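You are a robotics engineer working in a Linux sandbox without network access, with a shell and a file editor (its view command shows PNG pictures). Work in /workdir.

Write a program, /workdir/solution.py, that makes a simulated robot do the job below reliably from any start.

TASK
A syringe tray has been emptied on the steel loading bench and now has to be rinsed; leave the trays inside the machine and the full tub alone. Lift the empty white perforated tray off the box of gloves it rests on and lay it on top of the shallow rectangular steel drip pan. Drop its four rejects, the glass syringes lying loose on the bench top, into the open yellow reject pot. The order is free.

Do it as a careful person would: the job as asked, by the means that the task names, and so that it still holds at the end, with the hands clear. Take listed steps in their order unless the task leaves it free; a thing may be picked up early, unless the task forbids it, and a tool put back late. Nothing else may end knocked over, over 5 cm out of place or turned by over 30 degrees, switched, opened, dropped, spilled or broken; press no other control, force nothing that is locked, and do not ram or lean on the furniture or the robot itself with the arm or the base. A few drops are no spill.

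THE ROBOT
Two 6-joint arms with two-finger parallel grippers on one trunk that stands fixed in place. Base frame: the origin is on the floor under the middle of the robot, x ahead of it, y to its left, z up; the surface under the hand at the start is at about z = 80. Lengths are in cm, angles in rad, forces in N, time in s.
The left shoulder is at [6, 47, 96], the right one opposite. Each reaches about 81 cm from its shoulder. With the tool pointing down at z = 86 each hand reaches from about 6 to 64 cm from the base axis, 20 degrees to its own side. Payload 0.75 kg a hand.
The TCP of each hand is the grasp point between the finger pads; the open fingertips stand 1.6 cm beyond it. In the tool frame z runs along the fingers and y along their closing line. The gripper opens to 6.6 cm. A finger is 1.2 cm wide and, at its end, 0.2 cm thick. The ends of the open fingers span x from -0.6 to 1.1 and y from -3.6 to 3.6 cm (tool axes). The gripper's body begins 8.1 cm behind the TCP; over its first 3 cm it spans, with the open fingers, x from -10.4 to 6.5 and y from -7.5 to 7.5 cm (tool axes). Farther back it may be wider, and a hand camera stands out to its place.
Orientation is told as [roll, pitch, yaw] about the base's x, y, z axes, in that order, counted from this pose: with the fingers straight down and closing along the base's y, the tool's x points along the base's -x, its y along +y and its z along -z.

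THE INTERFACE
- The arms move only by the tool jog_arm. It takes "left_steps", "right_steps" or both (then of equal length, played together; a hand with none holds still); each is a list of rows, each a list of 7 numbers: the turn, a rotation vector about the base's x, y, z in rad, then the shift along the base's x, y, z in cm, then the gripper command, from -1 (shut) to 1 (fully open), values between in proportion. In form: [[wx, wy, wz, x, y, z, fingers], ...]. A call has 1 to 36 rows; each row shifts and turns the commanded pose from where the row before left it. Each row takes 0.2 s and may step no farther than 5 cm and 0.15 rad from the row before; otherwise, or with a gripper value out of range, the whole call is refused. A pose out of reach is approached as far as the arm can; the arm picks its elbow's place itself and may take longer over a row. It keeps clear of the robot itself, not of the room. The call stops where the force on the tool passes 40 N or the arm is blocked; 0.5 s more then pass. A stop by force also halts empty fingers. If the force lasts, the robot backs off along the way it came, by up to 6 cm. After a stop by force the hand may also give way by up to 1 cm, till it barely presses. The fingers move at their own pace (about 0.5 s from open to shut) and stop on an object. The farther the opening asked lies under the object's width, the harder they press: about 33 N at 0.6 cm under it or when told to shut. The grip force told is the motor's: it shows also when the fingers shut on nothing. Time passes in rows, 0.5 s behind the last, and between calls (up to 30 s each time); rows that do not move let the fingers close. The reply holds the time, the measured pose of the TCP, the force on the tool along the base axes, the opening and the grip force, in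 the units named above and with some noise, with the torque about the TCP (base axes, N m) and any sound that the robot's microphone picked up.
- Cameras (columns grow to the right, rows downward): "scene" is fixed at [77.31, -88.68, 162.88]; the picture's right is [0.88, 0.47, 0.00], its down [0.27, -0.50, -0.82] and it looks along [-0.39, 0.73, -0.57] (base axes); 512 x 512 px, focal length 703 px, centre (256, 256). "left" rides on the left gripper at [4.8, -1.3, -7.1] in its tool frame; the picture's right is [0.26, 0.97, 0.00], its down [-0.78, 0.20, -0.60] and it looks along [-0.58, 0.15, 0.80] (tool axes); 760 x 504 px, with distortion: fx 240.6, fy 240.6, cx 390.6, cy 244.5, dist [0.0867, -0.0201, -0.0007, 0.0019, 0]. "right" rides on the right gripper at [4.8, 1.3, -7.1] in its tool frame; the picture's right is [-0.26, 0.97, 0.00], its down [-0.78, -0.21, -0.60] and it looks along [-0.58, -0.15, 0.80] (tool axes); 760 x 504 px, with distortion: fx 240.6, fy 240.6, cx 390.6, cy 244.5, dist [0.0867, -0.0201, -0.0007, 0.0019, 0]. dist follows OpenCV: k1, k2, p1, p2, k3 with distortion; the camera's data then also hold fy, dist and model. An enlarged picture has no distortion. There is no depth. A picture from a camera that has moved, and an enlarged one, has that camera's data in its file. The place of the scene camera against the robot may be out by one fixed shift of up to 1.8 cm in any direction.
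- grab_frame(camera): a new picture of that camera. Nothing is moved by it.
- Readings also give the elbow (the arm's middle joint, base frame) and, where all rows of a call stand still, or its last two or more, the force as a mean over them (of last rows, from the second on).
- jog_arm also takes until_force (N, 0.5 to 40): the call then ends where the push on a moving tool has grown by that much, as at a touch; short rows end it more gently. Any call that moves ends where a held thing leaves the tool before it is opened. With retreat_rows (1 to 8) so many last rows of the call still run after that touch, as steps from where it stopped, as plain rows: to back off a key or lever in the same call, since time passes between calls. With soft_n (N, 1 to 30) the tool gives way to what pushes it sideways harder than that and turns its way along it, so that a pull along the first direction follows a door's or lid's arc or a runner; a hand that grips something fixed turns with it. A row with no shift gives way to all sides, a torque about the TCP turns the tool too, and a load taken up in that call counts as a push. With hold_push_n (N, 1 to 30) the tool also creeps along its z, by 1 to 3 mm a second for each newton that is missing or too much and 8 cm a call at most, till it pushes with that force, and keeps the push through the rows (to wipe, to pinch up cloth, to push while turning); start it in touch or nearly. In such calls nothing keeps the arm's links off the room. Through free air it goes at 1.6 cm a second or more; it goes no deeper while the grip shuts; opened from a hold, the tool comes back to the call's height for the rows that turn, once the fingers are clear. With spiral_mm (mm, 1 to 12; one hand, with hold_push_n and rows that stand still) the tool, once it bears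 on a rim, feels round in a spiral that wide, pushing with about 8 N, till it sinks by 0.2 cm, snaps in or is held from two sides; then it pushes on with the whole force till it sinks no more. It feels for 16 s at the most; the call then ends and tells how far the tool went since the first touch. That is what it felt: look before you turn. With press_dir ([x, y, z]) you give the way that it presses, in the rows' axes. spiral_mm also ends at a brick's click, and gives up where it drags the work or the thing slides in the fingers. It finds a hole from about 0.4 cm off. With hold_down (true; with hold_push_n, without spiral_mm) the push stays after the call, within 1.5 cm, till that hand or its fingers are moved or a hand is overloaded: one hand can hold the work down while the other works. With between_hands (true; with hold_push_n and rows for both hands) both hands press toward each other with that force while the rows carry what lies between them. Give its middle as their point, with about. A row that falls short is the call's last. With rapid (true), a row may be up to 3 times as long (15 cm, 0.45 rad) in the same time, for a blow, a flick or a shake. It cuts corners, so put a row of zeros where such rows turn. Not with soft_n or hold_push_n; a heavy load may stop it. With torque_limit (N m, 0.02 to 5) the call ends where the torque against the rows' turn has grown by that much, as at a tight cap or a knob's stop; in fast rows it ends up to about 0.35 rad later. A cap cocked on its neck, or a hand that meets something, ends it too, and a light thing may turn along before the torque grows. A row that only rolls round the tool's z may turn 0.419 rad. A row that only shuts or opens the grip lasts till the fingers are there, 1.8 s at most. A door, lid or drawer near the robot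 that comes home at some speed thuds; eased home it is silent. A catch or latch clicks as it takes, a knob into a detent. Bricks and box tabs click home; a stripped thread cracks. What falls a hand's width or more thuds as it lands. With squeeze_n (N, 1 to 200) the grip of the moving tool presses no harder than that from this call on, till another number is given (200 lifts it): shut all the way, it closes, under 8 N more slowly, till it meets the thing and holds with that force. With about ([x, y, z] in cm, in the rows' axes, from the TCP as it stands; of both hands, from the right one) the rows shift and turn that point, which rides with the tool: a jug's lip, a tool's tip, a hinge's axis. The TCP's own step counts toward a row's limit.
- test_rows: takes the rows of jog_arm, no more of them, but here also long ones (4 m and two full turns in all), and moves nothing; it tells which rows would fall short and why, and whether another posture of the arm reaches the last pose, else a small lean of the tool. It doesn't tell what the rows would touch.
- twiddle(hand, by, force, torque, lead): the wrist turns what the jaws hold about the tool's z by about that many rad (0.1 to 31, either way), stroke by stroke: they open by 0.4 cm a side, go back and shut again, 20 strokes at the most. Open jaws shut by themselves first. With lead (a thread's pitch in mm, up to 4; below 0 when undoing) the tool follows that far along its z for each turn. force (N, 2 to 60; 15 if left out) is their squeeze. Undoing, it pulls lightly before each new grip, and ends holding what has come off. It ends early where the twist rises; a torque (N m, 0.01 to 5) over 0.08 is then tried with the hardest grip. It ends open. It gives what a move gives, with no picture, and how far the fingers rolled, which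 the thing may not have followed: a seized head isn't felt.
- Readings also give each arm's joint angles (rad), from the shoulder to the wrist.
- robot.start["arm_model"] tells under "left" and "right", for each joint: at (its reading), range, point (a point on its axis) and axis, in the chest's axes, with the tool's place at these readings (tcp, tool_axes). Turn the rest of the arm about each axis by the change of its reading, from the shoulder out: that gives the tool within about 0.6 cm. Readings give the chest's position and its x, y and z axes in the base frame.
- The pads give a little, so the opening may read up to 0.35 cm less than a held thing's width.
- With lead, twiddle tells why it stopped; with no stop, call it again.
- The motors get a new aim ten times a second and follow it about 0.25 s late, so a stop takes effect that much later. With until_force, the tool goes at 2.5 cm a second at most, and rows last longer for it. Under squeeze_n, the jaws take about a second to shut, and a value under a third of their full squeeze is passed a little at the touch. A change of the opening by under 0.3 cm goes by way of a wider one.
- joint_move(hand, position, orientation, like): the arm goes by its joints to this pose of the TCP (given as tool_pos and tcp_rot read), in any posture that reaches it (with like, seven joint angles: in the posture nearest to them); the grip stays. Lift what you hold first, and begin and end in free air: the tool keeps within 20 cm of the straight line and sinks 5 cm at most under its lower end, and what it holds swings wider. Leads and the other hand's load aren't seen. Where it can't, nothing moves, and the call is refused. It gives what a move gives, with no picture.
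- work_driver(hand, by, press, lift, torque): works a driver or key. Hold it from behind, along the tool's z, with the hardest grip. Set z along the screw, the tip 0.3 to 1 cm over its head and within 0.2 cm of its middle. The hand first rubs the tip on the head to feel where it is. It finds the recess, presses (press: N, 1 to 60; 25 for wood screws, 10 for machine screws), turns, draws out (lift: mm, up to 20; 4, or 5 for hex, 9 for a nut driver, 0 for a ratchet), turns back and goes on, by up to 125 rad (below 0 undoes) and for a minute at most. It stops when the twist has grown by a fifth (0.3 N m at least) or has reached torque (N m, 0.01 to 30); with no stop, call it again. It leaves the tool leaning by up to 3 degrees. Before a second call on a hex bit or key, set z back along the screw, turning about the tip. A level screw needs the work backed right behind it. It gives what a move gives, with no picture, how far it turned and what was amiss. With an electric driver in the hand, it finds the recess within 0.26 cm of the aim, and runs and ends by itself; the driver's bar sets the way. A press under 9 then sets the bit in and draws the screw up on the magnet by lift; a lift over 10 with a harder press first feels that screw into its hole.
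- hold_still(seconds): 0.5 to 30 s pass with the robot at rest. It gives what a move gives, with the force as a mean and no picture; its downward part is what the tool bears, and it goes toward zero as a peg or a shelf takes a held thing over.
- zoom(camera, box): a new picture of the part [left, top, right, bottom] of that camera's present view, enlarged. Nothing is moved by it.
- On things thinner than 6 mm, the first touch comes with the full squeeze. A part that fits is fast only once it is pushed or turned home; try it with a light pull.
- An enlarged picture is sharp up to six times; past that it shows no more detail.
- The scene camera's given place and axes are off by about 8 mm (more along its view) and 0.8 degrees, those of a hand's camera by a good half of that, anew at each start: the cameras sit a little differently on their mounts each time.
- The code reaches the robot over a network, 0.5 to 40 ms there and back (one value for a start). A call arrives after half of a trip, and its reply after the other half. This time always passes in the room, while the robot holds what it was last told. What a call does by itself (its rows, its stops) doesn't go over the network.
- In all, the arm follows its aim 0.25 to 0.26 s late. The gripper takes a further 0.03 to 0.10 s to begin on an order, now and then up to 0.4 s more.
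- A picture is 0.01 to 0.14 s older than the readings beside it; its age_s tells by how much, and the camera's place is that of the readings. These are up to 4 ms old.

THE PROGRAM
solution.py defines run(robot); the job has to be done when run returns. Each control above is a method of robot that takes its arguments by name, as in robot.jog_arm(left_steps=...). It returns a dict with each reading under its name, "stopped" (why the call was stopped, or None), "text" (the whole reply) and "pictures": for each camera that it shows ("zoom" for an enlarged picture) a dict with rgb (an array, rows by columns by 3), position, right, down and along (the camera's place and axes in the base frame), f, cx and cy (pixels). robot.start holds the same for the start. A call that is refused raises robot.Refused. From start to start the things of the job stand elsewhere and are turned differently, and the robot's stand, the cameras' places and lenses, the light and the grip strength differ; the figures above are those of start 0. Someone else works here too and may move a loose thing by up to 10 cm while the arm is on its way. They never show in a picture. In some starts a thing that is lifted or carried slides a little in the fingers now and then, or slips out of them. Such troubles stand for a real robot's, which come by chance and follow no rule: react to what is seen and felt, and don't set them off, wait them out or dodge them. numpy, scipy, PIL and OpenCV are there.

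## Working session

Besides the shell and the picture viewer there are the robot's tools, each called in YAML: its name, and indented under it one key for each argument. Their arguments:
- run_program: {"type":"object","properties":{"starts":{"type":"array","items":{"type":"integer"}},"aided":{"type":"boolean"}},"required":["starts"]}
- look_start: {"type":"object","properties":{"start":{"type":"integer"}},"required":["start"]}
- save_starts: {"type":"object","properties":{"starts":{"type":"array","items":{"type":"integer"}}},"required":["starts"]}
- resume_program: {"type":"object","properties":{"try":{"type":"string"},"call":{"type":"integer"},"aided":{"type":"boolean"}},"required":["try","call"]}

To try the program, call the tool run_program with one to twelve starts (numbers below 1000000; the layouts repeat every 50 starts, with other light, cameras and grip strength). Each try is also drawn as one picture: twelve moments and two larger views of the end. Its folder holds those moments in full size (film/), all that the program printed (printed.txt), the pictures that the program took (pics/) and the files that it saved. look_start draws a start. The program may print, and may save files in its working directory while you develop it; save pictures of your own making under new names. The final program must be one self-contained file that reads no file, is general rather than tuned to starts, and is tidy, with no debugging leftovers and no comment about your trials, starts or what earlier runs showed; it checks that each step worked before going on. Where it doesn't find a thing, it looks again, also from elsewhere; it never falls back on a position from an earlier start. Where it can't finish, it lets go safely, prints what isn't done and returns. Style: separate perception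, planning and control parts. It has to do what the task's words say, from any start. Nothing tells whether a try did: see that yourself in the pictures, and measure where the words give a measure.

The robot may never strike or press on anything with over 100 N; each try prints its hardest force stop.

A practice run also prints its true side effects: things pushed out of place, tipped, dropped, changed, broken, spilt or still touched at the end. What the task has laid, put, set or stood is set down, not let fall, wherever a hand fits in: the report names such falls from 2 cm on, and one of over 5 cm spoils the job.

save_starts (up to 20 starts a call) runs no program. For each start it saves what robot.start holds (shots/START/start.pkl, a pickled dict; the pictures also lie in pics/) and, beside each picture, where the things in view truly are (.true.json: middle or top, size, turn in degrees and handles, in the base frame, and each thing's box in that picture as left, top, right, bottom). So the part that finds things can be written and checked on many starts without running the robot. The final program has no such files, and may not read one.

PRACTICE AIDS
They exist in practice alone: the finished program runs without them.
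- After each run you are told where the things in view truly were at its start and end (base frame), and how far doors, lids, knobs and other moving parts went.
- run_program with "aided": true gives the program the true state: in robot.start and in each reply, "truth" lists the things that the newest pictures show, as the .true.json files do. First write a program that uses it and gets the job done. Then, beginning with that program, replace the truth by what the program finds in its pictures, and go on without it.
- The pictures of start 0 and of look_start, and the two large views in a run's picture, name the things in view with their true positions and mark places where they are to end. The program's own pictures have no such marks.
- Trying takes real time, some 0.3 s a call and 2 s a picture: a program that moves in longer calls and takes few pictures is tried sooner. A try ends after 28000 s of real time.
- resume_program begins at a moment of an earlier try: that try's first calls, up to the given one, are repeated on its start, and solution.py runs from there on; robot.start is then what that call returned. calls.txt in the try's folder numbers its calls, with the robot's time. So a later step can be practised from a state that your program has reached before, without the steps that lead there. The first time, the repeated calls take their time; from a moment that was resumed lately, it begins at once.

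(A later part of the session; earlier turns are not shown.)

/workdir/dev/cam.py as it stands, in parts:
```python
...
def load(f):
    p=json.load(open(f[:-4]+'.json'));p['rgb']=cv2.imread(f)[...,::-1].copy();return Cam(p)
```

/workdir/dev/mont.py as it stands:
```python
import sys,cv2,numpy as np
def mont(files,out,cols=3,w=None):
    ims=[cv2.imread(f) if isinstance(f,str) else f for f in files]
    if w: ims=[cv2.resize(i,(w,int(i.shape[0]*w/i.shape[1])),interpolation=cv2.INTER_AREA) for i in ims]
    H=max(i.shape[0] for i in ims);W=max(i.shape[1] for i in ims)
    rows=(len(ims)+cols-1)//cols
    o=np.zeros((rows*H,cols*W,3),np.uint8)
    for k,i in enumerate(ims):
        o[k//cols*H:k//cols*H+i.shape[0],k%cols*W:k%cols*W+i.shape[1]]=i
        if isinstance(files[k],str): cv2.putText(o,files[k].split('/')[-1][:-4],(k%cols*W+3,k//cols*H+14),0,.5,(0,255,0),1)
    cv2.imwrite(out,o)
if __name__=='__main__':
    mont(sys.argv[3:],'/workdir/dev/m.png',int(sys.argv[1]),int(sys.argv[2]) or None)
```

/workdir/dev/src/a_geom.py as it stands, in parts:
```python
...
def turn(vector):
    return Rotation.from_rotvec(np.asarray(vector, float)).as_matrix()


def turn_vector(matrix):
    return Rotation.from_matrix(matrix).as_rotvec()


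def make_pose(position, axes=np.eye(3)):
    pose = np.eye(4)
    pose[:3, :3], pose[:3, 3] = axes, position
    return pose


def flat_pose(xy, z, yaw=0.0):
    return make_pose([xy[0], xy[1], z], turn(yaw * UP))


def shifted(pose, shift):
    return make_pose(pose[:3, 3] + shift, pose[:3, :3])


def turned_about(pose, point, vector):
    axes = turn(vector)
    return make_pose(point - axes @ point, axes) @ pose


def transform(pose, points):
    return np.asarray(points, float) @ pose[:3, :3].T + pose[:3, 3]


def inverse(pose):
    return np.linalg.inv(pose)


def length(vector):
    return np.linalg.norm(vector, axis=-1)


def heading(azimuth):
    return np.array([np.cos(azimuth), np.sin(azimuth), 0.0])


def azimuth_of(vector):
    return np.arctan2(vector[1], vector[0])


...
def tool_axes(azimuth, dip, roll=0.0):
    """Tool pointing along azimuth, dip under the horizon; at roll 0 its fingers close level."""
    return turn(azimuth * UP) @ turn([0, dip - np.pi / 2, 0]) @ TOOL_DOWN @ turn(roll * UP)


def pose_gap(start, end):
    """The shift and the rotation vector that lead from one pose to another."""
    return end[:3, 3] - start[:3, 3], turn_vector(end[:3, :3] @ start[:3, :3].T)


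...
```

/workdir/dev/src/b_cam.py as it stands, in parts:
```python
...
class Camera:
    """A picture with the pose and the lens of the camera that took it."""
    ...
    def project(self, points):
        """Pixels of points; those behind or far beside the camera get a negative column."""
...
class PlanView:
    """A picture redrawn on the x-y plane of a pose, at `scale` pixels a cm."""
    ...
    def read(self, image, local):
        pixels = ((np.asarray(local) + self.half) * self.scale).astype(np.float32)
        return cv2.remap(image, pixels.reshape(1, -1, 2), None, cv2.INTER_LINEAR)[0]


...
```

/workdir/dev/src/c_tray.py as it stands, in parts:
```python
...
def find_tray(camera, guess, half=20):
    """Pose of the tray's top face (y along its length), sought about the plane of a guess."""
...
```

```bash
cd /workdir/dev; cat > src/k_kin.py <<'E'
class Kinematics:
    """Closed-form kinematics of one arm, elbow up, with its sizes taken from the arm model."""

    STRAIGHT = np.array([[0.0, 0.0, 1.0], [0.0, 1.0, 0.0], [-1.0, 0.0, 0.0]])
    JOINTS = [0, 1, 3, 4, 5, 6]

    def __init__(self, model, chest):
        points, tcp = np.array(model["point"], float), np.array(model["tcp"], float)
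        self.shoulder = chest + points[1]
        upper_arm, forearm = points[3] - points[1], points[5] - points[3]
        self.upper_arm, self.forearm, self.hand = length(upper_arm), length(forearm), length(tcp - points[5])
        ahead = np.cross(model["axis"][1], UP)
        self.crank = np.arctan2(upper_arm @ ahead, upper_arm[2]) - model["at"][1]
        mirror = np.sign(model["axis"][0][2])
        self.signs = np.array([mirror, 1, 1, mirror, 1, mirror])
        self.limits = np.array(model["range"], float)[self.JOINTS]

    def frames(self, joints):
        """Elbow point, forearm pose at the wrist, and tool pose."""
        waist, lift, elbow, twist, bend, roll = joints * self.signs
        plane = turn(waist * UP)
        elbow_at = self.shoulder + plane @ turn([0, lift + self.crank, 0]) @ (self.upper_arm * UP)
        forearm = plane @ turn([0, lift + elbow - np.pi / 2, 0]) @ turn([twist, 0, 0])
        wrist_at = elbow_at + self.forearm * forearm[:, 0]
        axes = forearm @ turn([0, bend, 0]) @ turn([roll, 0, 0]) @ self.STRAIGHT
        return elbow_at, make_pose(wrist_at, forearm), make_pose(wrist_at + self.hand * axes[:, 2], axes)

    def pose(self, joints):
        return self.frames(joints)[2]

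    def wrist_reach(self, pose):
        return length(pose[:3, 3] - self.hand * pose[:3, 2] - self.shoulder)

    def solve(self, pose):
        """Joint angles for a tool pose with the wrist bent the usual way; None if out of reach."""
        wrist = pose[:3, 3] - self.hand * pose[:3, 2] - self.shoulder
        span, a, b = length(wrist), self.upper_arm, self.forearm
        if not abs(a - b) + 5 < span < a + b:
            return None
        waist = azimuth_of(wrist)
        lean = np.arccos(wrist[2] / span) - np.arccos((a * a + span * span - b * b) / (2 * a * span))
        fold = np.arccos((span * span - a * a - b * b) / (2 * a * b))
        rest = (turn(waist * UP) @ turn([0, lean + fold - np.pi / 2, 0])).T @ pose[:3, :3] @ self.STRAIGHT.T
        bend = np.arccos(np.clip(rest[0, 0], -1, 1))
        twist, roll = np.arctan2(rest[1, 0], -rest[2, 0]), np.arctan2(rest[0, 1], rest[0, 2])
        return np.array([waist, lean - self.crank, fold + self.crank, twist, bend, roll]) * self.signs

    def slack(self, joints):
        """How far the nearest joint is from its stop."""
        return min((joints - self.limits[:, 0]).min(), (self.limits[:, 1] - joints).min())


E
cat > src/x_arm.py <<'E'
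import pickle
np.set_printoptions(precision=2,suppress=True,linewidth=170)
LOG=[]
class Arm:
    def __init__(s,robot,hand):
        s.robot=robot;s.h=hand;s.kin=Kinematics(robot.start['arm_model'][hand],np.array(robot.start['chest position'])) if 'arm_model' in robot.start else None
        s.take(robot.start);s.cmd=s.pose.copy();s.g=1. if s.w>6 else -1.
    def take(s,r):
        s.r=r;h=s.h
        s.pose=make_pose(r[h+'_tool_pos'],Rotation.from_euler('xyz',r[h+'_tcp_rot']).as_matrix()@TOOL_DOWN);s.w=r[h+'_gripper_width'];s.F=np.array(r[h+'_wrist_force']);s.q=np.array(r[h+'_joint angles'])[Kinematics.JOINTS];s.T=np.array(r[h+'_ft_torque'])
        s.gf=r[h+'_grasp_force'];s.p=s.pose[:3,3]
    def jog(s,rows,**k):
        r=s.robot.jog_arm(**{s.h+'_steps':[[float(x) for x in a] for a in rows]},**k);s.take(r)
        for a in rows: s.cmd=make_pose(s.cmd[:3,3]+a[3:6],turn(a[:3])@s.cmd[:3,:3])
        s.g=rows[-1][6]
        extra=[l for l in r['text'].split('\n') if not l.startswith(('left_','right_','clock','chest')) and 'joints allow' not in l]
        if extra:print('   >>',extra)
        if r['stopped'] or 'hold_push_n' in k or length(s.cmd[:3,3]-s.p)>3: print('resync',r['stopped']); s.cmd=s.pose.copy()
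        return r
    def path(s,poses,g=None,v=3.,w=.12,hold=1,**k):
        rows=[];c=s.cmd;gs=g if isinstance(g,list) else [s.g if g is None else g]*len(poses)
        for P,g in zip(poses,gs):
            d,a=pose_gap(c,P);n=int(max(1,np.ceil(length(d)/v),np.ceil(length(a)/w)));rows+=[[*(a/n),*(d/n),g]]*n;c=P
        rows+=[[0,0,0,0,0,0,g]]*hold
        while rows:
            r=s.jog(rows[:36],**k);rows=rows[36:]
            if r['stopped']:break
        return r
    def go(s,P=None,**k): return s.path([s.cmd if P is None else P],**k)
    def jgo(s,P,**k):
        q0=s.kin.solve(s.cmd);q1=s.kin.solve(P);n=int(np.abs(q1-q0).max()/.1)+1
        return s.path([s.kin.pose(q0+(q1-q0)*(i+1)/n) for i in range(n)],**k)
    def servo(s,P,tol=.2,n=3,gain=1):
        for i in range(n):
            d,a=pose_gap(s.pose,P)
            if length(d)<tol and length(a)<.02:break
            s.go(make_pose(s.cmd[:3,3]+gain*d,turn(gain*a)@s.cmd[:3,:3]))
    def show(s,t=''):
        d,a=pose_gap(s.cmd,s.pose)
        print(t,s.h,'t',s.r['clock'],'p',s.p,'p-c',d,'rot-c',np.degrees(a).round(1),'F',s.F,'T',s.T,'w',s.w,'gf',s.gf,'q',s.q)
    def pic(s,tag=''):
        r=s.robot.grab_frame(camera=s.h)
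        LOG.append(dict(tag=tag,hand=s.h,pic=r['pictures'][s.h],pose=s.pose,q=s.q,w=s.w,truth=r.get('truth')))
        s.truth=r.get('truth')
        return Camera(r['pictures'][s.h])
def thing(T,name): return [t for t in T if name in t['name']]
def scene_zoom(robot,X,h):
    u=Camera(robot.start['pictures']['scene']).project(np.array(X,float))
    u=np.clip(u,h,511-h)
    r=robot.zoom(camera='scene',box=[int(u[0]-h),int(u[1]-h),int(u[0]+h),int(u[1]+h)])
    return Camera(r['pictures']['zoom']),r
def dump(robot):
    pickle.dump(dict(log=LOG,model=robot.start.get('arm_model')),open('log.pkl','wb'))
E
cat > e3.py <<'E'
def run(robot):
    L=Arm(robot,'left');A=Arm(robot,'right');rad=np.radians
    print(L.kin.solve(L.pose),L.q,A.kin.solve(A.pose),A.q,L.kin.pose(L.q)-L.pose)
    T0=robot.start['truth']
    c=np.array(thing(T0,'empty syringe')[0]['centre']);pan=thing(T0,'pan')[0]
    tray=flat_pose(c,88.5)
    sc,_=scene_zoom(robot,c,100);fix=tray@inverse(find_tray(sc,tray))
    def watch(tag,guess):
        cam,r=scene_zoom(robot,(guess[:3,3]+L.p)/2,130);cam.pose=fix@cam.pose
        T=find_tray(cam,guess)
        t=thing(r['truth'],'empty syringe');print('   ',tag,[(x['centre'],x['yaw'],x['tilt'],x['foot_top_z']) for x in t],[(x['centre'],x['yaw']) for x in thing(r['truth'],'pan')])
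        if T is not None:
            rel=inverse(L.pose)@T;print('    seen',T[:3,3],np.degrees(turn_vector(T[:3,:3])),'in tool',rel[:3,3],'normal',rel[:3,2])
        return T
    A.go(make_pose([20,-50,115],TOOL_DOWN))
    az=np.arctan2(-12,10.6);u=heading(az)
    corner=np.array([c[0]-10.6,c[1]+12,87.55])
    dip=rad(12);ax=tool_axes(az,dip,-np.pi/2)
    grasp=make_pose(corner+u*(5.5-1.6),ax)
    L.jgo(make_pose(corner-u*2+[0,0,14],tool_axes(az,rad(35),-np.pi/2)));L.show('hi')
    for P in [make_pose(corner-u*3+[0,0,8],tool_axes(az,rad(25),-np.pi/2)),make_pose(corner-u*4+[0,0,3],ax)]:
        L.go(P,hold=2);L.show('look');cam=L.pic();T=find_tray(cam,tray)
        if T is None: print('not seen');continue
        true=tray@inverse(T)@L.pose;d,a=pose_gap(L.pose,true);print('err',d,np.degrees(a))
    rd=lambda P:make_pose(P[:3,3]-d,turn(-a)@P[:3,:3])
    P=rd(shifted(grasp,-u*7));L.go(P,v=1.5);L.servo(P);L.show('pre');L.pic();watch('pre',tray)
    P=rd(grasp);L.go(shifted(L.cmd,u*7),v=1);L.servo(P);L.show('in');L.pic();watch('in',tray)
    L.go(g=-1,squeeze_n=200,hold=3);L.show('shut');L.pic();watch('shut',tray)
    L.go(shifted(L.cmd,[0,0,4]),v=1);L.show('up4');T=watch('up',tray)
    L.go(turned_about(shifted(L.cmd,[0,0,4]),L.p,-dip*np.cross(UP,u)),v=1,w=.05,hold=3);L.show('up8');L.pic();T=watch('up',shifted(tray,[0,0,7]))
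    L.go(shifted(L.cmd,[0,0,7]),v=1.5,hold=5);L.show('up15');T=watch('up',shifted(tray,[0,0,14]))
    dump(robot)
E
cat src/{a_geom,b_cam,c_tray,k_kin,x_arm}.py e3.py > ../solution.py
```

```text
(no output)
```

run_program:
  starts: [2]
  aided: true

```text
start 2: the program ran to its end; ended at 27 s after 24 calls; force stops 0; side effects: tray bench is still touched; picture: runs/007_start2/film.png
truly, at the start (base frame, cm): empty syringe tray middle [52.0, 23.0, 87.5], turned -90.0 degrees; steel drip pan middle [45.9, -4.8, 81.4], turned 60.0 degrees; sound sample syringe middle [25.9, -3.0, 80.5], turned -90.0 degrees; reject pot middle [31.3, 15.6, 85.9], turned 94.0 degrees; sound sample syringe middle [25.9, -8.0, 80.5], turned -90.0 degrees; sound sample syringe middle [25.9, -13.0, 80.5], turned -90.0 degrees; cracked sample syringe middle [25.9, -18.0, 80.5], turned -90.0 degrees; tip cap middle [22.5, -8.0, 80.4], turned -90.0 degrees; tip cap middle [22.5, -13.0, 80.4], turned -90.0 degrees; tip cap middle [22.5, -3.0, 80.4], turned -90.0 degrees; tip cap middle [22.5, -18.0, 80.4], turned -90.0 degrees; magnifying glass middle [51.5, 69.5, 80.9], turned -85.0 degrees; sponge middle [51.0, 50.0, 81.6]; batch card middle [63.0, 72.0, 80.0], turned -86.0 degrees; wiping cloth middle [57.8, 91.8, 80.1]
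truly, at the end (base frame, cm): empty syringe tray middle [51.8, 23.3, 100.2], turned -90.0 degrees; steel drip pan middle [45.9, -4.8, 81.4], turned 60.0 degrees; sound sample syringe middle [25.9, -3.0, 80.5], turned -90.0 degrees; reject pot middle [31.3, 15.6, 85.9], turned 94.0 degrees; sound sample syringe middle [25.9, -8.0, 80.5], turned -90.0 degrees; sound sample syringe middle [25.9, -13.0, 80.5], turned -90.0 degrees; cracked sample syringe middle [25.9, -18.0, 80.5], turned -90.0 degrees; box of nitrile gloves middle [52.0, 23.0, 83.3], turned 0.0 degrees; sponge middle [51.0, 50.0, 81.6]; tare button middle [69.4, 39.2, 81.9], slid to -0.0 (shut 0.0, open 0.2); felt marker middle [76.5, 21.6, 80.8], turned 8.0 degrees; magnifying glass middle [51.5, 69.5, 80.9], turned -85.0 degrees; marker cap middle [77.2, 16.3, 80.8], turned 8.0 degrees
truly, parts that move: tare button slides from 0 (shut) to 2 (open) mm: -0 at the start, -0 to -0 on the way, -0 at the end
0.1 q [-0.16 -0.17  2.55  1.64  0.85 -0.71]
err [-0.91 -1.35 -0.26] [ 1.47  0.54 -5.25]
look left t 12.1 p [38.7  37.9  91.07] p-c [-0.05 -0.1   0.52] rot-c [0.8 0.6 0.4] F [ 5.3 -0.4  6.8] T [0.32 0.28 0.01] w 6.58 gf 0.1 q [-0.27  0.2   2.65  1.96  1.22 -1.29]
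err [-1.08 -1.7   0.24] [-0.13 -0.23 -5.68]
pre left t 14.7 p [40.41 38.94 87.28] p-c [-0.49 -0.13  0.29] rot-c [0.6 1.5 0.9] F [-7.  -4.2  9.9] T [0.3  0.3  0.13] w 6.58 gf 0.0 q [-0.26  0.4   2.62  2.11  1.29 -1.46]
    pre [([52.0, 23.0, 87.5], -90.0, 0, [86.6, 88.5])] [([45.9, -4.8, 81.4], 60.0)]
    seen [52.   22.99 88.51] [ 0.03 -0.02 -0.  ] in tool [ 3.8  -5.28 18.65] normal [ 0.   -0.98 -0.21]
in left t 17.2 p [45.07 33.83 87.34] p-c [-0.46  0.01  0.35] rot-c [0.6 1.1 1. ] F [-11.4   1.5   7.6] T [-0.23 -0.28 -0.17] w 6.58 gf 0.0 q [-0.01  0.43  2.48  2.34  1.2  -1.41]
    in [([52.0, 23.0, 87.5], -90.0, 0, [86.6, 88.5])] [([45.9, -4.8, 81.4], 60.0)]
    seen [52.   23.   88.52] [0. 0. 0.] in tool [ 3.21 -3.75 11.94] normal [-0.   -0.98 -0.21]
shut left t 19.1 p [45.31 33.7  87.86] p-c [-0.22 -0.12  0.87] rot-c [-0.3  0.   0.9] F [-6.6  1.   9. ] T [-0.76 -0.66 -0.2 ] w 2.08 gf 32.7 q [-0.    0.43  2.48  2.34  1.22 -1.41]
    shut [([52.1, 22.9, 87.7], -90.0, 2, [86.4, 89.0])] [([45.9, -4.8, 81.4], 60.0)]
    seen [52.14 22.9  88.67] [ 1.9   0.01 -0.16] in tool [ 3.26 -3.08 12.  ] normal [ 0.02 -0.99 -0.16]
up4 left t 21.1 p [45.55 33.65 90.96] p-c [ 0.02 -0.17 -0.03] rot-c [0.5 0.7 0.7] F [10.4 -0.7 -9.8] T [-0.61 -0.77 -0.05] w 1.7 gf 33.2 q [-0.    0.3   2.48  2.29  1.11 -1.3 ]
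    up [([52.3, 22.9, 89.1], -91.0, 9, [85.8, 92.5])] [([45.9, -4.8, 81.4], 60.0)]
    seen [52.4  22.76 90.15] [ 7.64  4.16 -0.54] in tool [ 3.26 -1.73 12.36] normal [ 0.04 -1.   -0.06]
up8 left t 23.6 p [45.05 34.36 94.46] p-c [ 0.07 -0.08 -0.41] rot-c [0.7 2.  0.8] F [ 9.7 -0.2 -5.1] T [0.39 0.45 0.03] w 1.68 gf 33.1 q [-0.04  0.29  2.5   2.32  1.32 -1.3 ]
    up [([52.0, 23.2, 94.4], -91.0, 1, [93.2, 95.5])] [([45.9, -4.8, 81.4], 60.0)]
    seen [51.97 23.25 95.32] [-0.29  0.54 -0.52] in tool [ 3.42 -0.93 12.63] normal [ 0.01 -1.   -0.01]
up15 left t 26.5 p [ 44.77  34.34 100.88] p-c [-0.21 -0.1  -0.99] rot-c [0.5 3.2 0.7] F [ -1.8  -1.1 -14. ] T [-0.18 -0.18 -0.1 ] w 1.68 gf 32.4 q [-0.04  0.03  2.49  2.23  1.13 -1.06]
    up [([51.8, 23.3, 100.2], -90.0, 2, [98.7, 101.6])] [([45.9, -4.8, 81.4], 60.0)]
    seen [ 51.79  23.28 101.12] [ 0.59  1.84 -0.4 ] in tool [ 3.29 -0.43 12.67] normal [ 0.03 -1.    0.01]
```

```bash
cd /workdir/runs/007_start2; head -14 printed.txt | cut -c1-200;  python3 /workdir/dev/mont.py 4 500 $(ls pics/*zoom.png | tail -6) $(ls pics/*left.png | tail -6)
```

```text
[-0.71  0.05  1.41 -0.    1.71 -0.71] [-0.71  0.05  1.42 -0.    1.71 -0.71] [1.05 0.27 1.06 0.   1.82 1.05] [1.05 0.28 1.06 0.   1.82 1.05] [[ 0.    0.   -0.   -0.  ]
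 [ 0.   -0.   -0.    0.02]
 [ 0.   -0.    0.   -0.04]
 [ 0.    0.    0.    0.  ]]
hi left t 8.8 p [ 40.21  36.47 101.35] p-c [ 0.13 -0.03 -0.2 ] rot-c [1.  1.4 0.3] F [13.7  3.2  1.6] T [-0.03  0.1  -0.32] w 6.58 gf 0.0 q [-0.06 -0.3   2.33  1.1   0.79 -0.02]
look left t 10.4 p [39.38 37.22 96.03] p-c [-0.03 -0.03  0.48] rot-c [1.4 0.4 0.7] F [ 2.6 -2.6  6. ] T [0.31 0.08 0.21] w 6.58 gf 0.1 q [-0.16 -0.17  2.55  1.64  0.85 -0.71]
err [-0.91 -1.35 -0.26] [ 1.47  0.54 -5.25]
look left t 12.1 p [38.7  37.9  91.07] p-c [-0.05 -0.1   0.52] rot-c [0.8 0.6 0.4] F [ 5.3 -0.4  6.8] T [0.32 0.28 0.01] w 6.58 gf 0.1 q [-0.27  0.2   2.65  1.96  1.22 -1.29]
err [-1.08 -1.7   0.24] [-0.13 -0.23 -5.68]
pre left t 14.7 p [40.41 38.94 87.28] p-c [-0.49 -0.13  0.29] rot-c [0.6 1.5 0.9] F [-7.  -4.2  9.9] T [0.3  0.3  0.13] w 6.58 gf 0.0 q [-0.26  0.4   2.62  2.11  1.29 -1.46]
    pre [([52.0, 23.0, 87.5], -90.0, 0, [86.6, 88.5])] [([45.9, -4.8, 81.4], 60.0)]
    seen [52.   22.99 88.51] [ 0.03 -0.02 -0.  ] in tool [ 3.8  -5.28 18.65] normal [ 0.   -0.98 -0.21]
in left t 17.2 p [45.07 33.83 87.34] p-c [-0.46  0.01  0.35] rot-c [0.6 1.1 1. ] F [-11.4   1.5   7.6] T [-0.23 -0.28 -0.17] w 6.58 gf 0.0 q [-0.01  0.43  2.48  2.34  1.2  -1.41]
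    in [([52.0, 23.0, 87.5], -90.0, 0, [86.6, 88.5])] [([45.9, -4.8, 81.4], 60.0)]
```

View /workdir/dev/m.png

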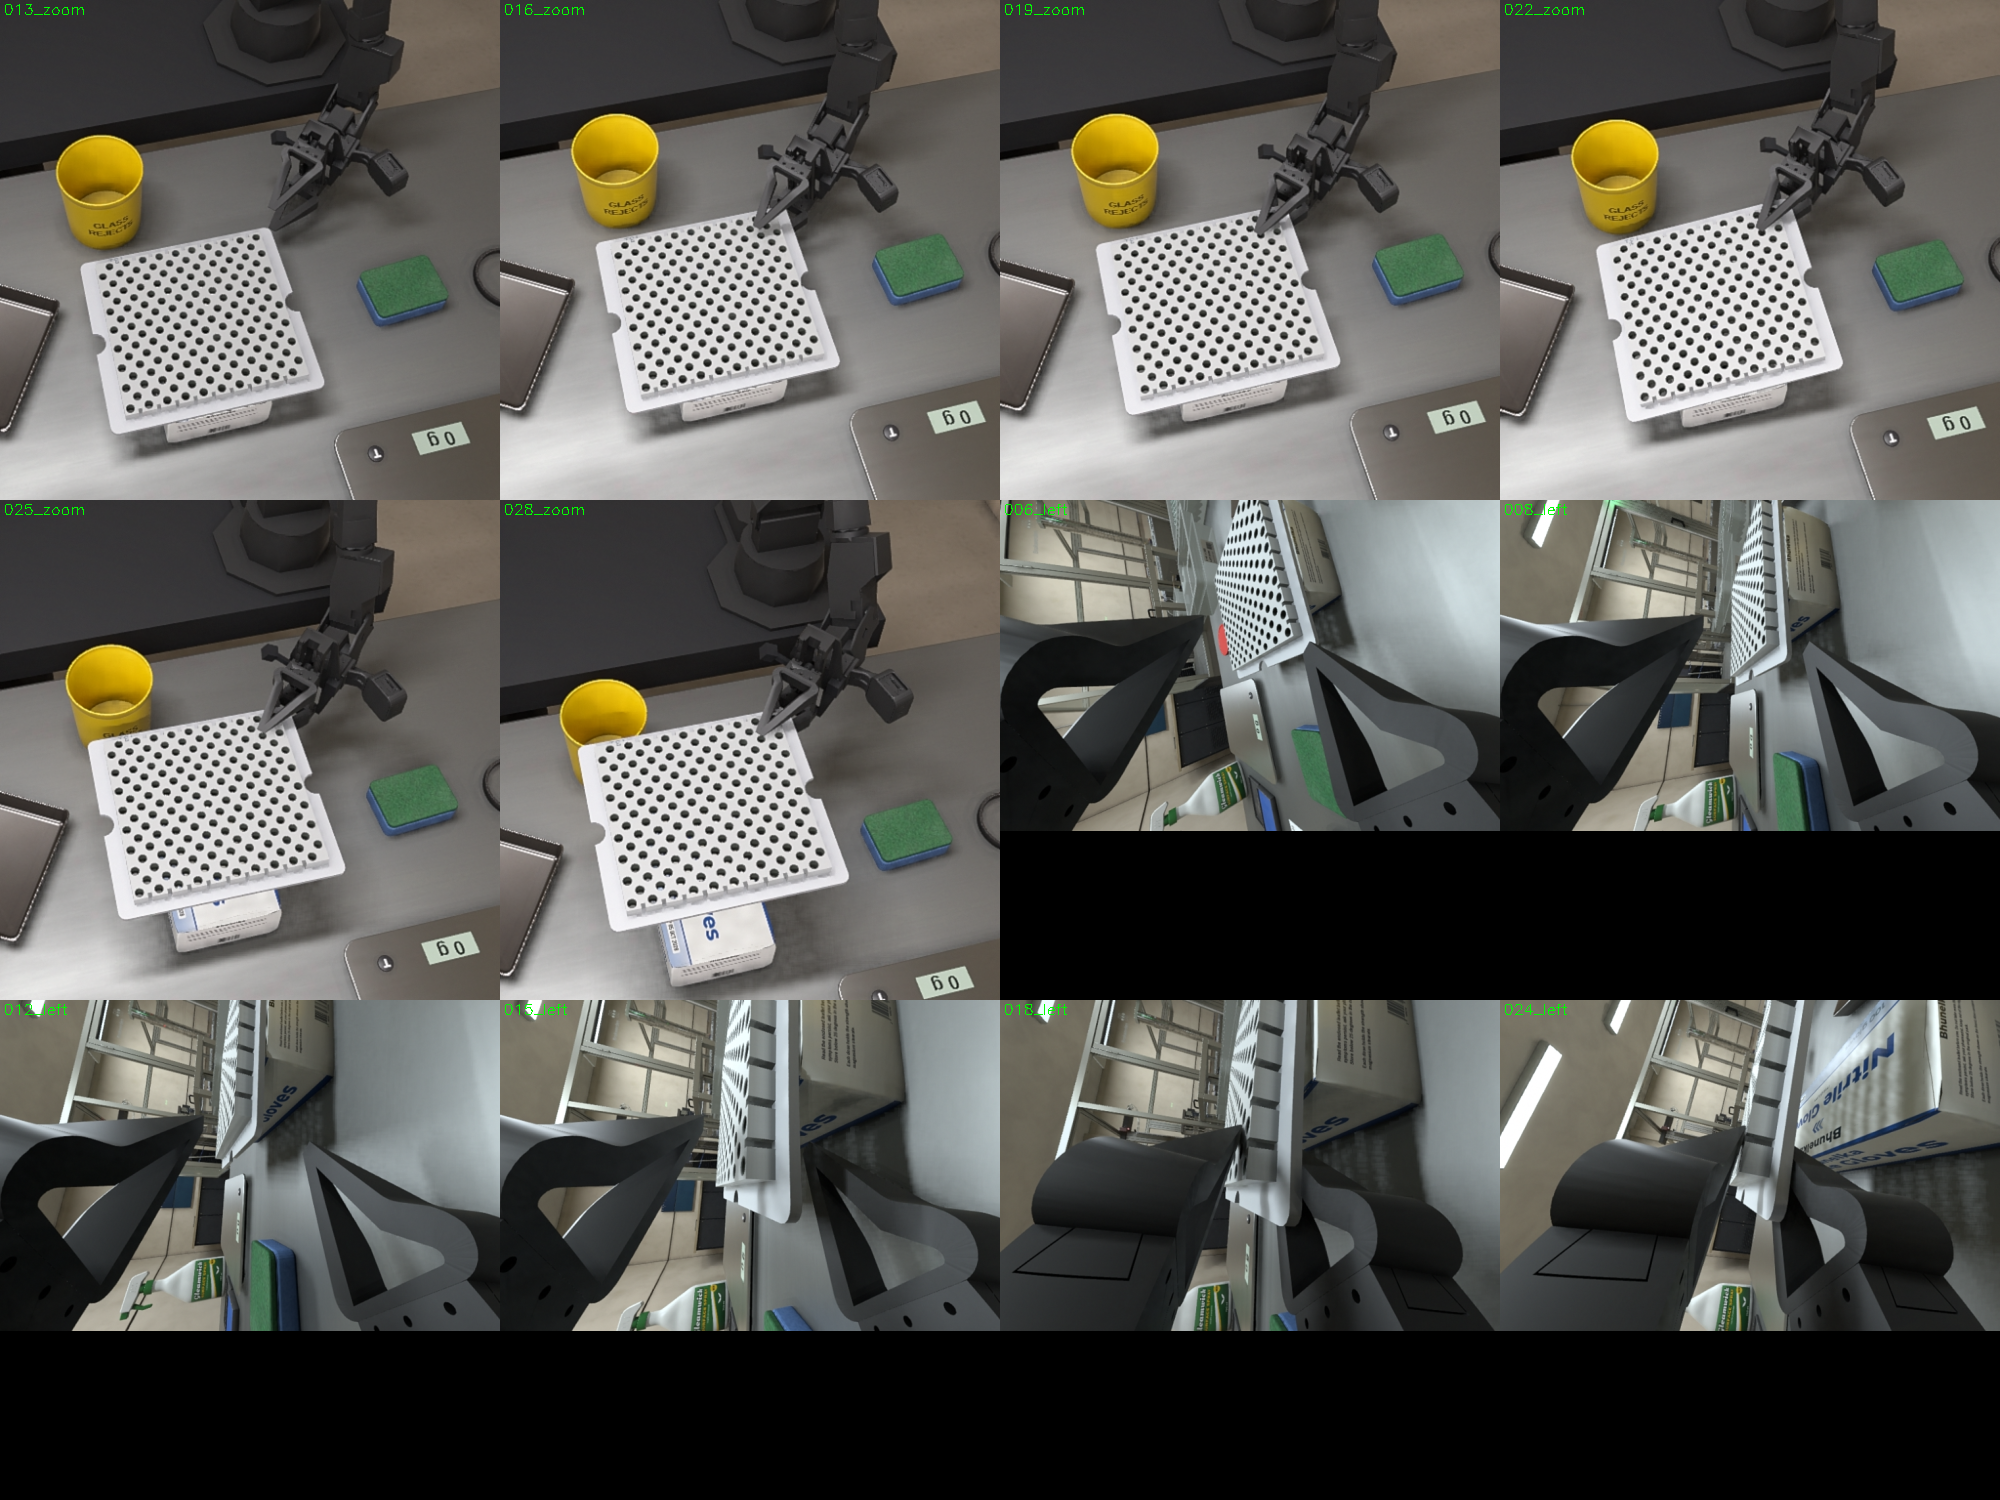

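```bash
cd /workdir/dev; python3 - <<'E'
s=open('e3.py').read()
s=s.replace("    dump(robot)\n","""    pc=np.array([*pan['centre'][:2],82.8]);az2=rad(-50);u2=heading(az2);side=np.cross(UP,u2)
    # true tool assumed square to the tray
    hold=inverse(make_pose(grasp[:3,3],tool_axes(az,0,-np.pi/2)))@tray
    flat=make_pose([0,0,0],tool_axes(az2,0,-np.pi/2))@hold;flat[:3,3]=pc+[0,0,1.9]
    half=np.array([10.,8.5]);ul=turn(-rad(pan['yaw'])*UP)@u2
    far=np.abs(ul[:2])@half;print('far',far,'near ray',(half/np.abs(ul[:2])).min())
    tilt=rad(10)
    goal=turned_about(flat,pc+u2*far,tilt*side)
    rel=inverse(L.pose)@T
    L.path([shifted(L.cmd,[0,0,3]),shifted(goal,[0,0,16])@inverse(rel)],v=2,w=.06,hold=2);L.show('over')
    for h in (9,4,1.5,.3):
        T=watch('h',L.pose@rel);rel=inverse(L.pose)@T
        d,a=pose_gap(L.pose,shifted(goal,[0,0,h])@inverse(rel))
        L.go(make_pose(L.cmd[:3,3]+d,turn(a)@L.cmd[:3,:3]),v=1,w=.05,hold=2);L.show('down')
    T=watch('h',L.pose@rel);rel=inverse(L.pose)@T
    print('goal',goal[:3,3])
    down=L.cmd[:3,1]
    for i in range(6):
        pivot=transform(L.cmd,[0,7.5,-8.1])
        w=1.7+(i+1)*(6.6-1.7)/6
        L.go(turned_about(L.cmd,pivot,rad(2)*side),g=w/3.3-1,hold=1);L.show('open');T=watch('o',T)
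    L.go(shifted(L.cmd,-u2*6),v=.7);L.show('back');T=watch('o',T)
    L.go(shifted(L.cmd,[0,0,12]));watch('end',T)
    dump(robot)
""")
open('e4.py','w').write(s)
E
cat src/{a_geom,b_cam,c_tray,k_kin,x_arm}.py e4.py > ../solution.py
```

```text
(no output)
```

run_program:
  starts: [8]
  aided: true

```text
start 8: the program crashed; ended at 41 s after 41 calls; force stops 0; side effects: tray bench tipped; tray bench is still touched; picture: runs/008_start8/film.png
truly, at the start (base frame, cm): empty syringe tray middle [52.0, 18.0, 87.5], turned -90.0 degrees; steel drip pan middle [48.0, -20.5, 81.4], turned -32.0 degrees; sound sample syringe middle [25.9, -8.0, 80.5], turned -90.0 degrees; reject pot middle [32.5, 16.9, 85.9], turned 155.0 degrees; sound sample syringe middle [25.9, -13.0, 80.5], turned -90.0 degrees; sound sample syringe middle [25.9, -18.0, 80.5], turned -90.0 degrees; cracked sample syringe middle [25.9, -23.0, 80.5], turned -90.0 degrees; tip cap middle [22.5, -18.0, 80.4], turned -90.0 degrees; tip cap middle [22.5, -23.0, 80.4], turned -90.0 degrees; tip cap middle [22.5, -13.0, 80.4], turned -90.0 degrees; magnifying glass middle [51.5, 64.5, 80.9], turned -85.0 degrees; tip cap middle [22.5, -8.0, 80.4], turned -90.0 degrees; sponge middle [51.0, 45.0, 81.6]; batch card middle [63.0, 67.0, 80.0], turned -86.0 degrees; wiping cloth middle [57.8, 86.8, 80.1]
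truly, at the end (base frame, cm): empty syringe tray middle [48.1, -12.9, 89.9], turned -104.0 degrees; steel drip pan middle [48.0, -20.5, 81.4], turned -32.0 degrees; sound sample syringe middle [25.9, -8.0, 80.5], turned -90.0 degrees; reject pot middle [32.5, 16.9, 85.9], turned 155.0 degrees; sound sample syringe middle [25.9, -13.0, 80.5], turned -90.0 degrees; sound sample syringe middle [25.9, -18.0, 80.5], turned -90.0 degrees; cracked sample syringe middle [25.9, -23.0, 80.5], turned -90.0 degrees; box of nitrile gloves middle [52.0, 18.0, 83.3], turned 0.0 degrees; tip cap middle [22.5, -8.0, 80.4], turned -90.0 degrees; tip cap middle [22.5, -13.0, 80.4], turned -90.0 degrees; tip cap middle [22.5, -18.0, 80.4], turned -90.0 degrees; tip cap middle [22.5, -23.0, 80.4], turned -90.0 degrees; right bench drawer middle [37.8, -24.8, 67.3], slid to 0.0 (shut 0.0, open 34.0); marker cap middle [77.2, 11.3, 80.8], turned 8.0 degrees; felt marker middle [76.5, 16.6, 80.8], turned 8.0 degrees; empty syringe tub middle [84.0, -12.0, 84.8], turned -88.0 degrees
truly, parts that move: tare button slides from 0 (shut) to 2 (open) mm: -0 at the start, -0 to -0 on the way, -0 at the end; right bench drawer slides from 0 (shut) to 340 (open) mm: 0 at the start, 0 to 0 on the way, 0 at the end
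] [([48.0, -20.5, 81.4], -32.0)]
    seen [ 48.87 -10.39 100.53] [ 7.75  5.72 -3.8 ] in tool [ 0.97  0.49 10.8 ] normal [-0.05 -1.    0.05]
   >> ['left hand out of reach, approached as far as the arm can: row 3 (row 3: joint 4 at its end (1 is at the shoulder); short by 1.1 cm and 0.017 rad)']
resync None
down left t 37.6 p [ 43.49  -2.29 100.84] p-c [0. 0. 0.] rot-c [0. 0. 0.] F [-5.7 13.5  0.9] T [ 0.89 -0.31 -0.51] w 1.68 gf 26.9 q [ 0.91  0.43  1.77  3.04  0.51 -1.55]
    h [([48.9, -11.3, 98.1], -95.0, 10, [94.4, 101.8]), ([84.0, -12.0, 84.8], -88.0, 0, [80.0, 89.7])] [([48.0, -20.5, 81.4], -32.0)]
    seen [ 48.93 -11.49  99.02] [ 7.93  5.95 -4.32] in tool [ 0.95  0.47 10.79] normal [-0.05 -1.    0.05]
   >> ['left hand out of reach, approached as far as the arm can: row 3 (row 3: joint 4 at its end (1 is at the shoulder); short by 1.1 cm and 0.017 rad)']
resync None
down left t 39.0 p [43.4  -3.53 99.29] p-c [0. 0. 0.] rot-c [0. 0. 0.] F [-3.6 15.4  3.9] T [ 1.14 -0.63 -0.87] w 1.68 gf 27.0 q [ 0.92  0.48  1.74  3.05  0.53 -1.55]
    h [([48.7, -12.7, 96.5], -96.0, 10, [92.8, 100.2]), ([84.0, -12.0, 84.8], -88.0, 0, [80.0, 89.7])] [([48.0, -20.5, 81.4], -32.0)]
    seen [ 48.72 -12.79  97.42] [ 8.23  5.85 -5.11] in tool [ 0.91  0.49 10.8 ] normal [-0.05 -1.    0.05]
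goal [ 48.33 -20.89  86.78]
open left t 40.2 p [43.55 -3.69 99.21] p-c [0.01 0.01 0.23] rot-c [-1.3  0.5  0.2] F [-8.8 13.2  0.5] T [-0.14 -0.44 -0.24] w 2.48 gf 0.3 q [ 0.92  0.48  1.72  3.04  0.49 -1.53]
    o [([47.9, -12.8, 90.3], -105.0, 42, [80.4, 100.2]), ([84.0, -12.0, 84.8], -88.0, 0, [80.0, 89.7])] [([48.0, -20.5, 81.4], -32.0)]
open left t 41.3 p [43.75 -3.82 98.91] p-c [0.08 0.04 0.26] rot-c [-0.9  0.1  0.5] F [-5.7 14.7  0.6] T [ 0.05 -0.7  -0.44] w 3.38 gf 0.7 q [ 0.92  0.48  1.71  3.04  0.44 -1.53]
Traceback (most recent call last):
  File "solution.py", line 441, in run
    L.go(turned_about(L.cmd,pivot,rad(2)*side),g=w/3.3-1,hold=1);L.show('open');T=watch('o',T)
                                                                                  ~~~~~^^^^^^^
  File "solution.py", line 398, in watch
    cam,r=scene_zoom(robot,(guess[:3,3]+L.p)/2,130);cam.pose=fix@cam.pose
                            ~~~~~^^^^^^
TypeError: 'NoneType' object is not subscriptable
```

```bash
cd /workdir/dev; cat > t3.py <<'E'
from t2 import *
exec(open('src/k_kin.py').read())
from mont import mont
def loadpic(f):
    p=json.load(open(f[:-4]+'.json'));p['rgb']=cv2.imread(f)[...,::-1].copy();return Camera(p)
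def box(lo,hi):
    P=[]
    for ax in range(3):
        o=[i for i in range(3) if i!=ax]
        for a in(lo,hi):
            for b in(lo,hi):
                t=np.linspace(lo[ax],hi[ax],30);p=np.zeros((30,3));p[:,ax]=t;p[:,o[0]]=a[o[0]];p[:,o[1]]=b[o[1]];P.append(p)
    return np.vstack(P)
if __name__=='__main__':
  D=pickle.load(open('../runs/005_start2/log.pkl','rb'));L=D['log'];kin=Kinematics(D['model']['left'],np.array([0,0,96.]))
  tray=flat_pose([52,23],88.5);sc=loadpic('../runs/005_start2/pics/000_scene.png');fix=tray@inverse(find_tray(sc,tray))
  ims=[]
  for l,n in zip([L[6],L[8],L[9]],['046','052','056']):
    c=Camera(l['pic']);T=find_tray(c,tray);tool=tray@inverse(T)@make_pose(l['p'],l['R'])
    z=loadpic(f'../runs/005_start2/pics/{n}_zoom.png');z.pose=fix@z.pose
    im=cv2.resize(np.clip(z.rgb[...,::-1]*1.8,0,255).astype(np.uint8),None,fx=2,fy=2)
    P=np.vstack([box([-2,-7.5,-11.2],[2,7.5,-8.1]),box([-3,-3,-16],[3,3,-11]),box([-10.4,-2.2,-14],[-6,2.2,-9]),box([4,-2.5,-9],[6.5,2.5,-6.8]),box([-.3,-3.5,1.5],[.9,3.5,1.6]),box([-3,-3,-23],[3,3,-16])])
    for u in z.project(transform(tool,P))*2: cv2.circle(im,tuple(u.astype(int)),1,(0,255,0),-1)
    ims.append(im[:800,150:850])
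  # finger inner face on its own plane
  c=Camera(L[0]['pic']);tool=make_pose(L[0]['p'],L[0]['R'])
  for y in(3.29,-3.29):
    v=PlanView(c,tool@make_pose([0,y,-2],np.array([[1,0,0],[0,0,1],[0,-1,0.]]).T),(7,8),50);im=np.clip(v.rgb[...,::-1]*3,0,255).astype(np.uint8).copy()
    for k in range(-7,8):cv2.line(im,(350+k*50,0),(350+k*50,800),(0,255*(k==0),255),1);cv2.line(im,(0,500+k*50),(700,500+k*50),(0,255*(k==0),255),1)
    ims.append(im)
  mont(ims,'m.png',3)
E
python3 t3.py
```

```text
(no output)
```

View /workdir/dev/m.png

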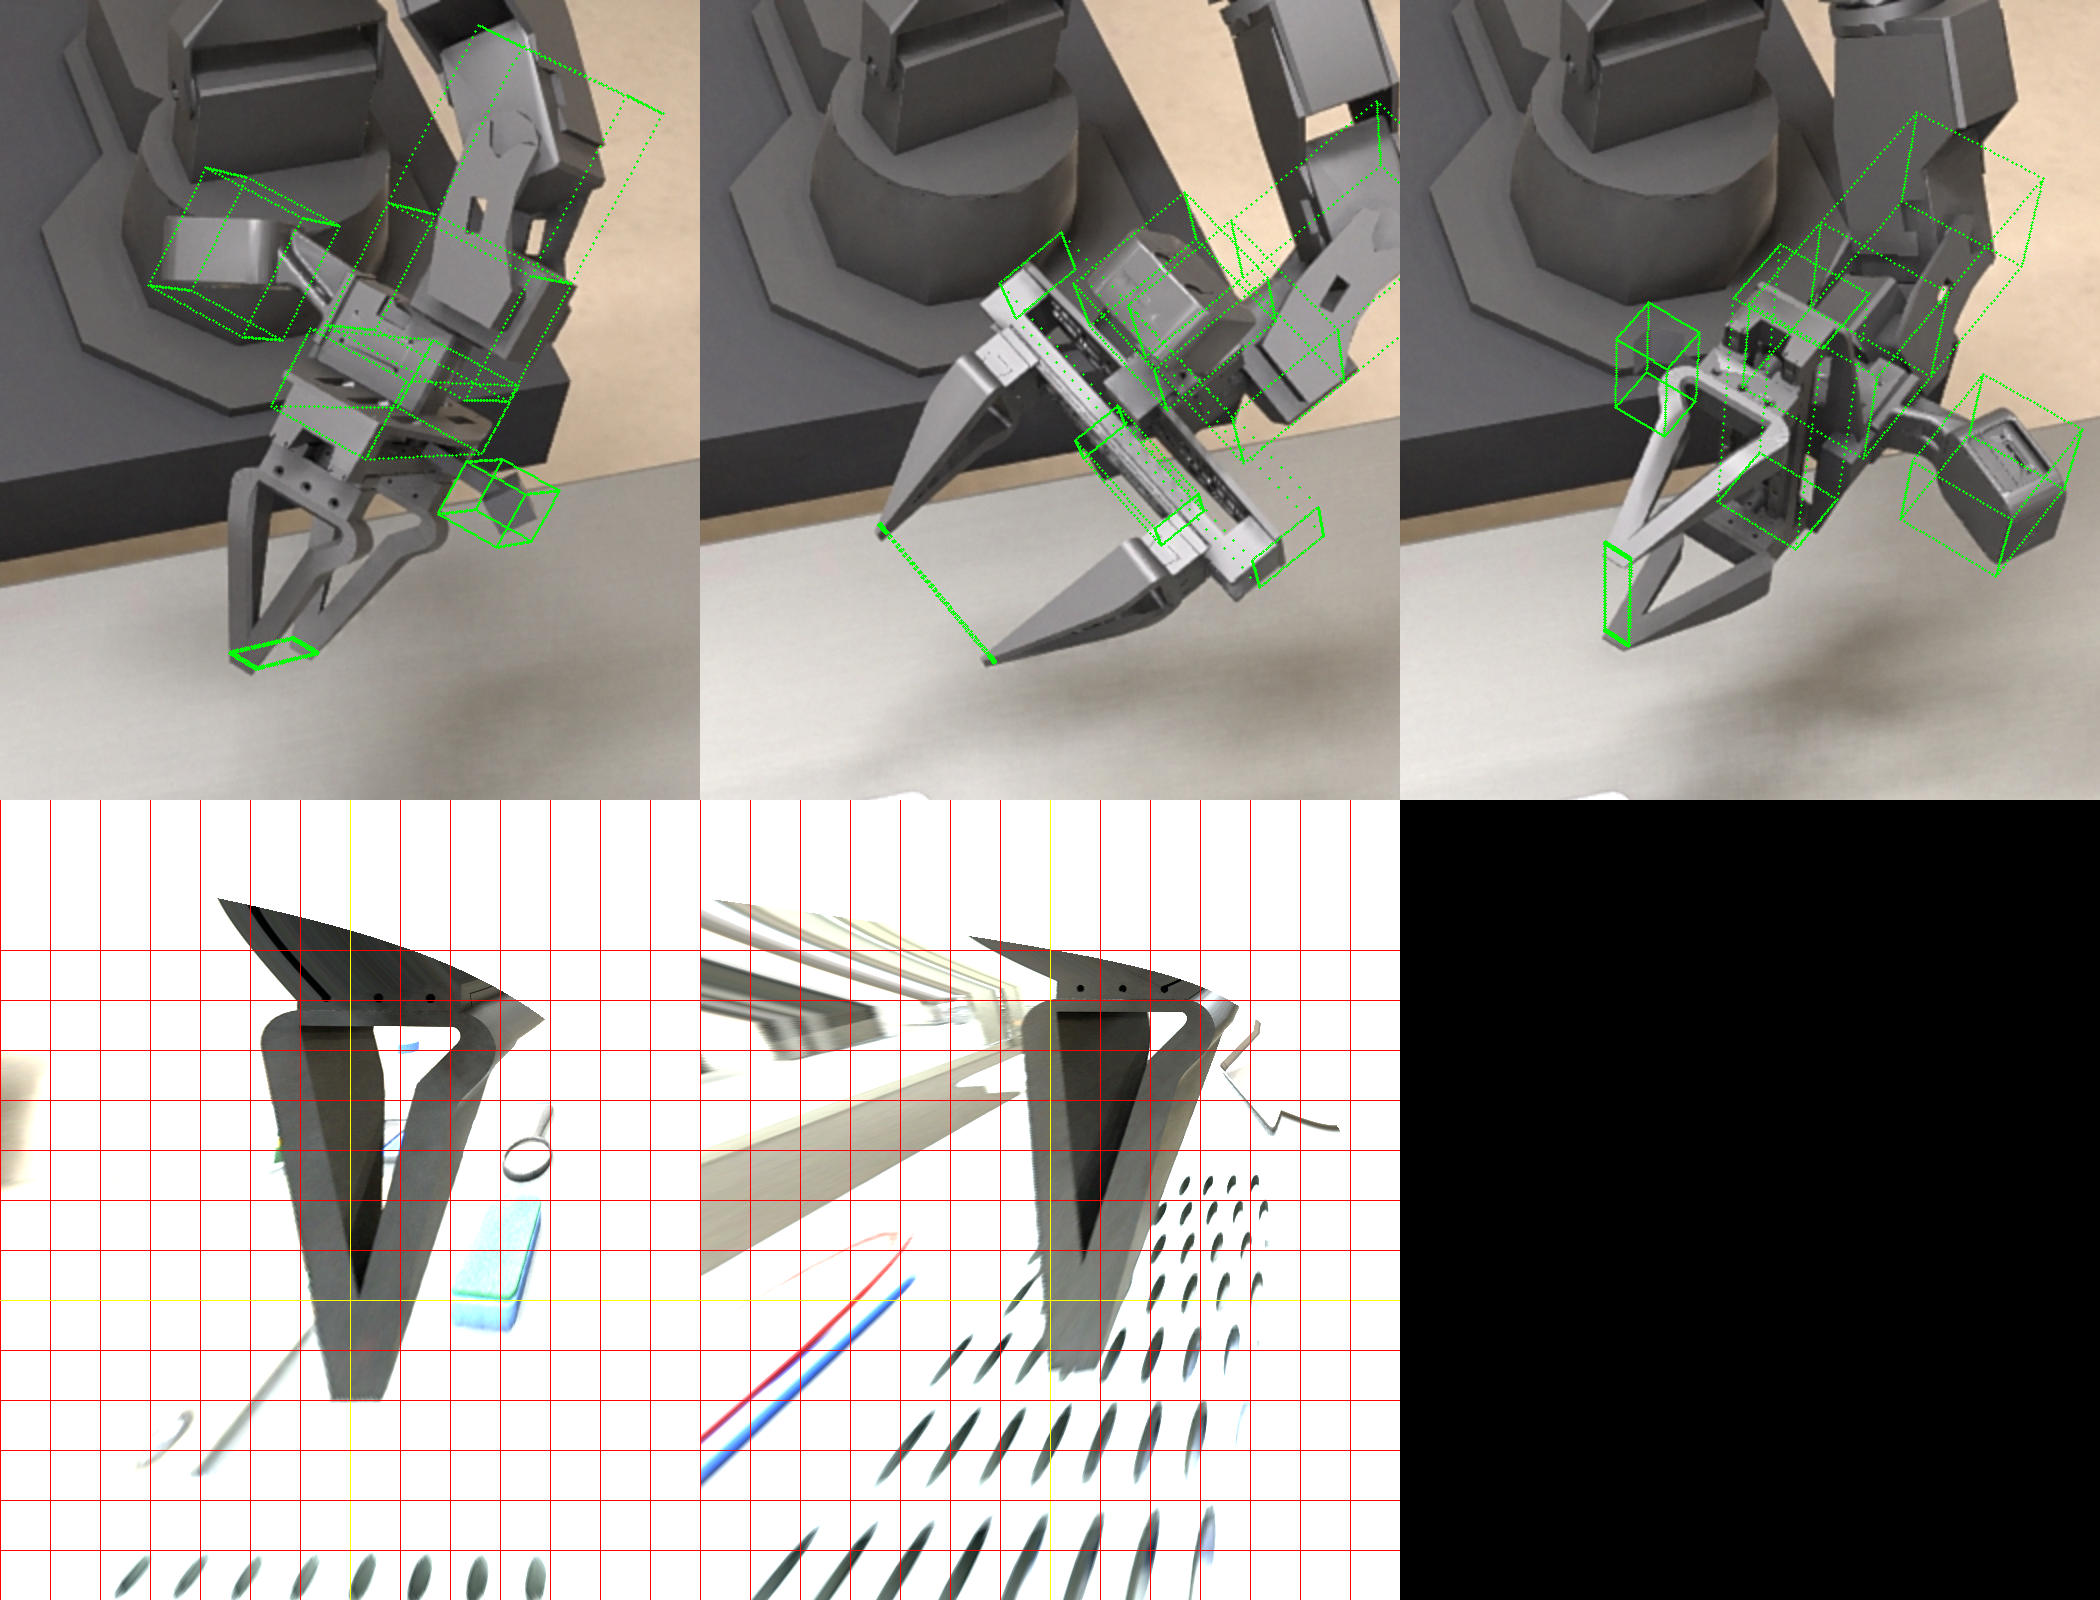

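```bash
cd /workdir/dev; cat > common.py <<'E'
import pickle,json,time,sys,glob,os
for n in sorted(glob.glob('/workdir/dev/src/[a-w]_*.py')): exec(compile(open(n).read(),n,'exec'))
from mont import mont
np.set_printoptions(precision=2,suppress=True,linewidth=170)
def truth(s,cams=('scene','right','left')):
    th={}
    for c in cams:
        for t in json.load(open(f'/workdir/shots/{s}/pics/000_{c}.true.json'))['things']: th[(t['name'],tuple(t['centre']))]=t
    return list(th.values())
def thing(T,name): return [t for t in T if name in t['name']]
def loadpic(f):
    p=json.load(open(f[:-4]+'.json'));p['rgb']=cv2.imread(f)[...,::-1].copy();return Camera(p)
def scene(s):
    f=f'/workdir/dev/cache/{s}.pkl'
    if os.path.exists(f): 
        p,pose,th=pickle.load(open(f,'rb'));c=Camera(p);c.pose=pose;return c,th
    d=pickle.load(open(f'/workdir/shots/{s}/start.pkl','rb'));th=truth(s);c=Camera(d['pictures']['scene'])
    Tt=flat_pose(thing(th,'empty syringe tray')[0]['centre'],88.5);c.pose=Tt@inverse(find_tray(c,Tt))@c.pose
    os.makedirs('/workdir/dev/cache',exist_ok=True);pickle.dump((d['pictures']['scene'],c.pose,th),open(f,'wb'))
    return c,th
def bgr(x): return np.clip(x[...,::-1],0,255).astype(np.uint8).copy()
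E
cat > t4.py <<'E'
from common import *
ims=[];ims2=[]
for s in range(40):
    c,th=scene(s);p=thing(th,'pan')[0]
    n=[t['name'] for t in truth(s,['scene'])]
    if sum('sample' in x for x in n)<4 or 'reject pot' not in n or 'steel drip pan' not in n: print(s,n)
    v=PlanView(c,flat_pose(p['centre'],82.8,np.radians(p['yaw']+90)),15,8);im=bgr(v.rgb)
    for a in(-1,1):
        for b in(-1,1): cv2.circle(im,(int(120+a*68),int(120+b*80)),2,(0,0,255),-1)
    ims.append(im)
    S=np.mean([t['centre'] for t in thing(th,'sample')],0)
    ims2.append(bgr(PlanView(c,flat_pose(S,80.45),12,10).rgb))
mont(ims,'m.png',8);mont(ims2,'m2.png',8)
E
python3 t4.py
```

```text
(no output)
```

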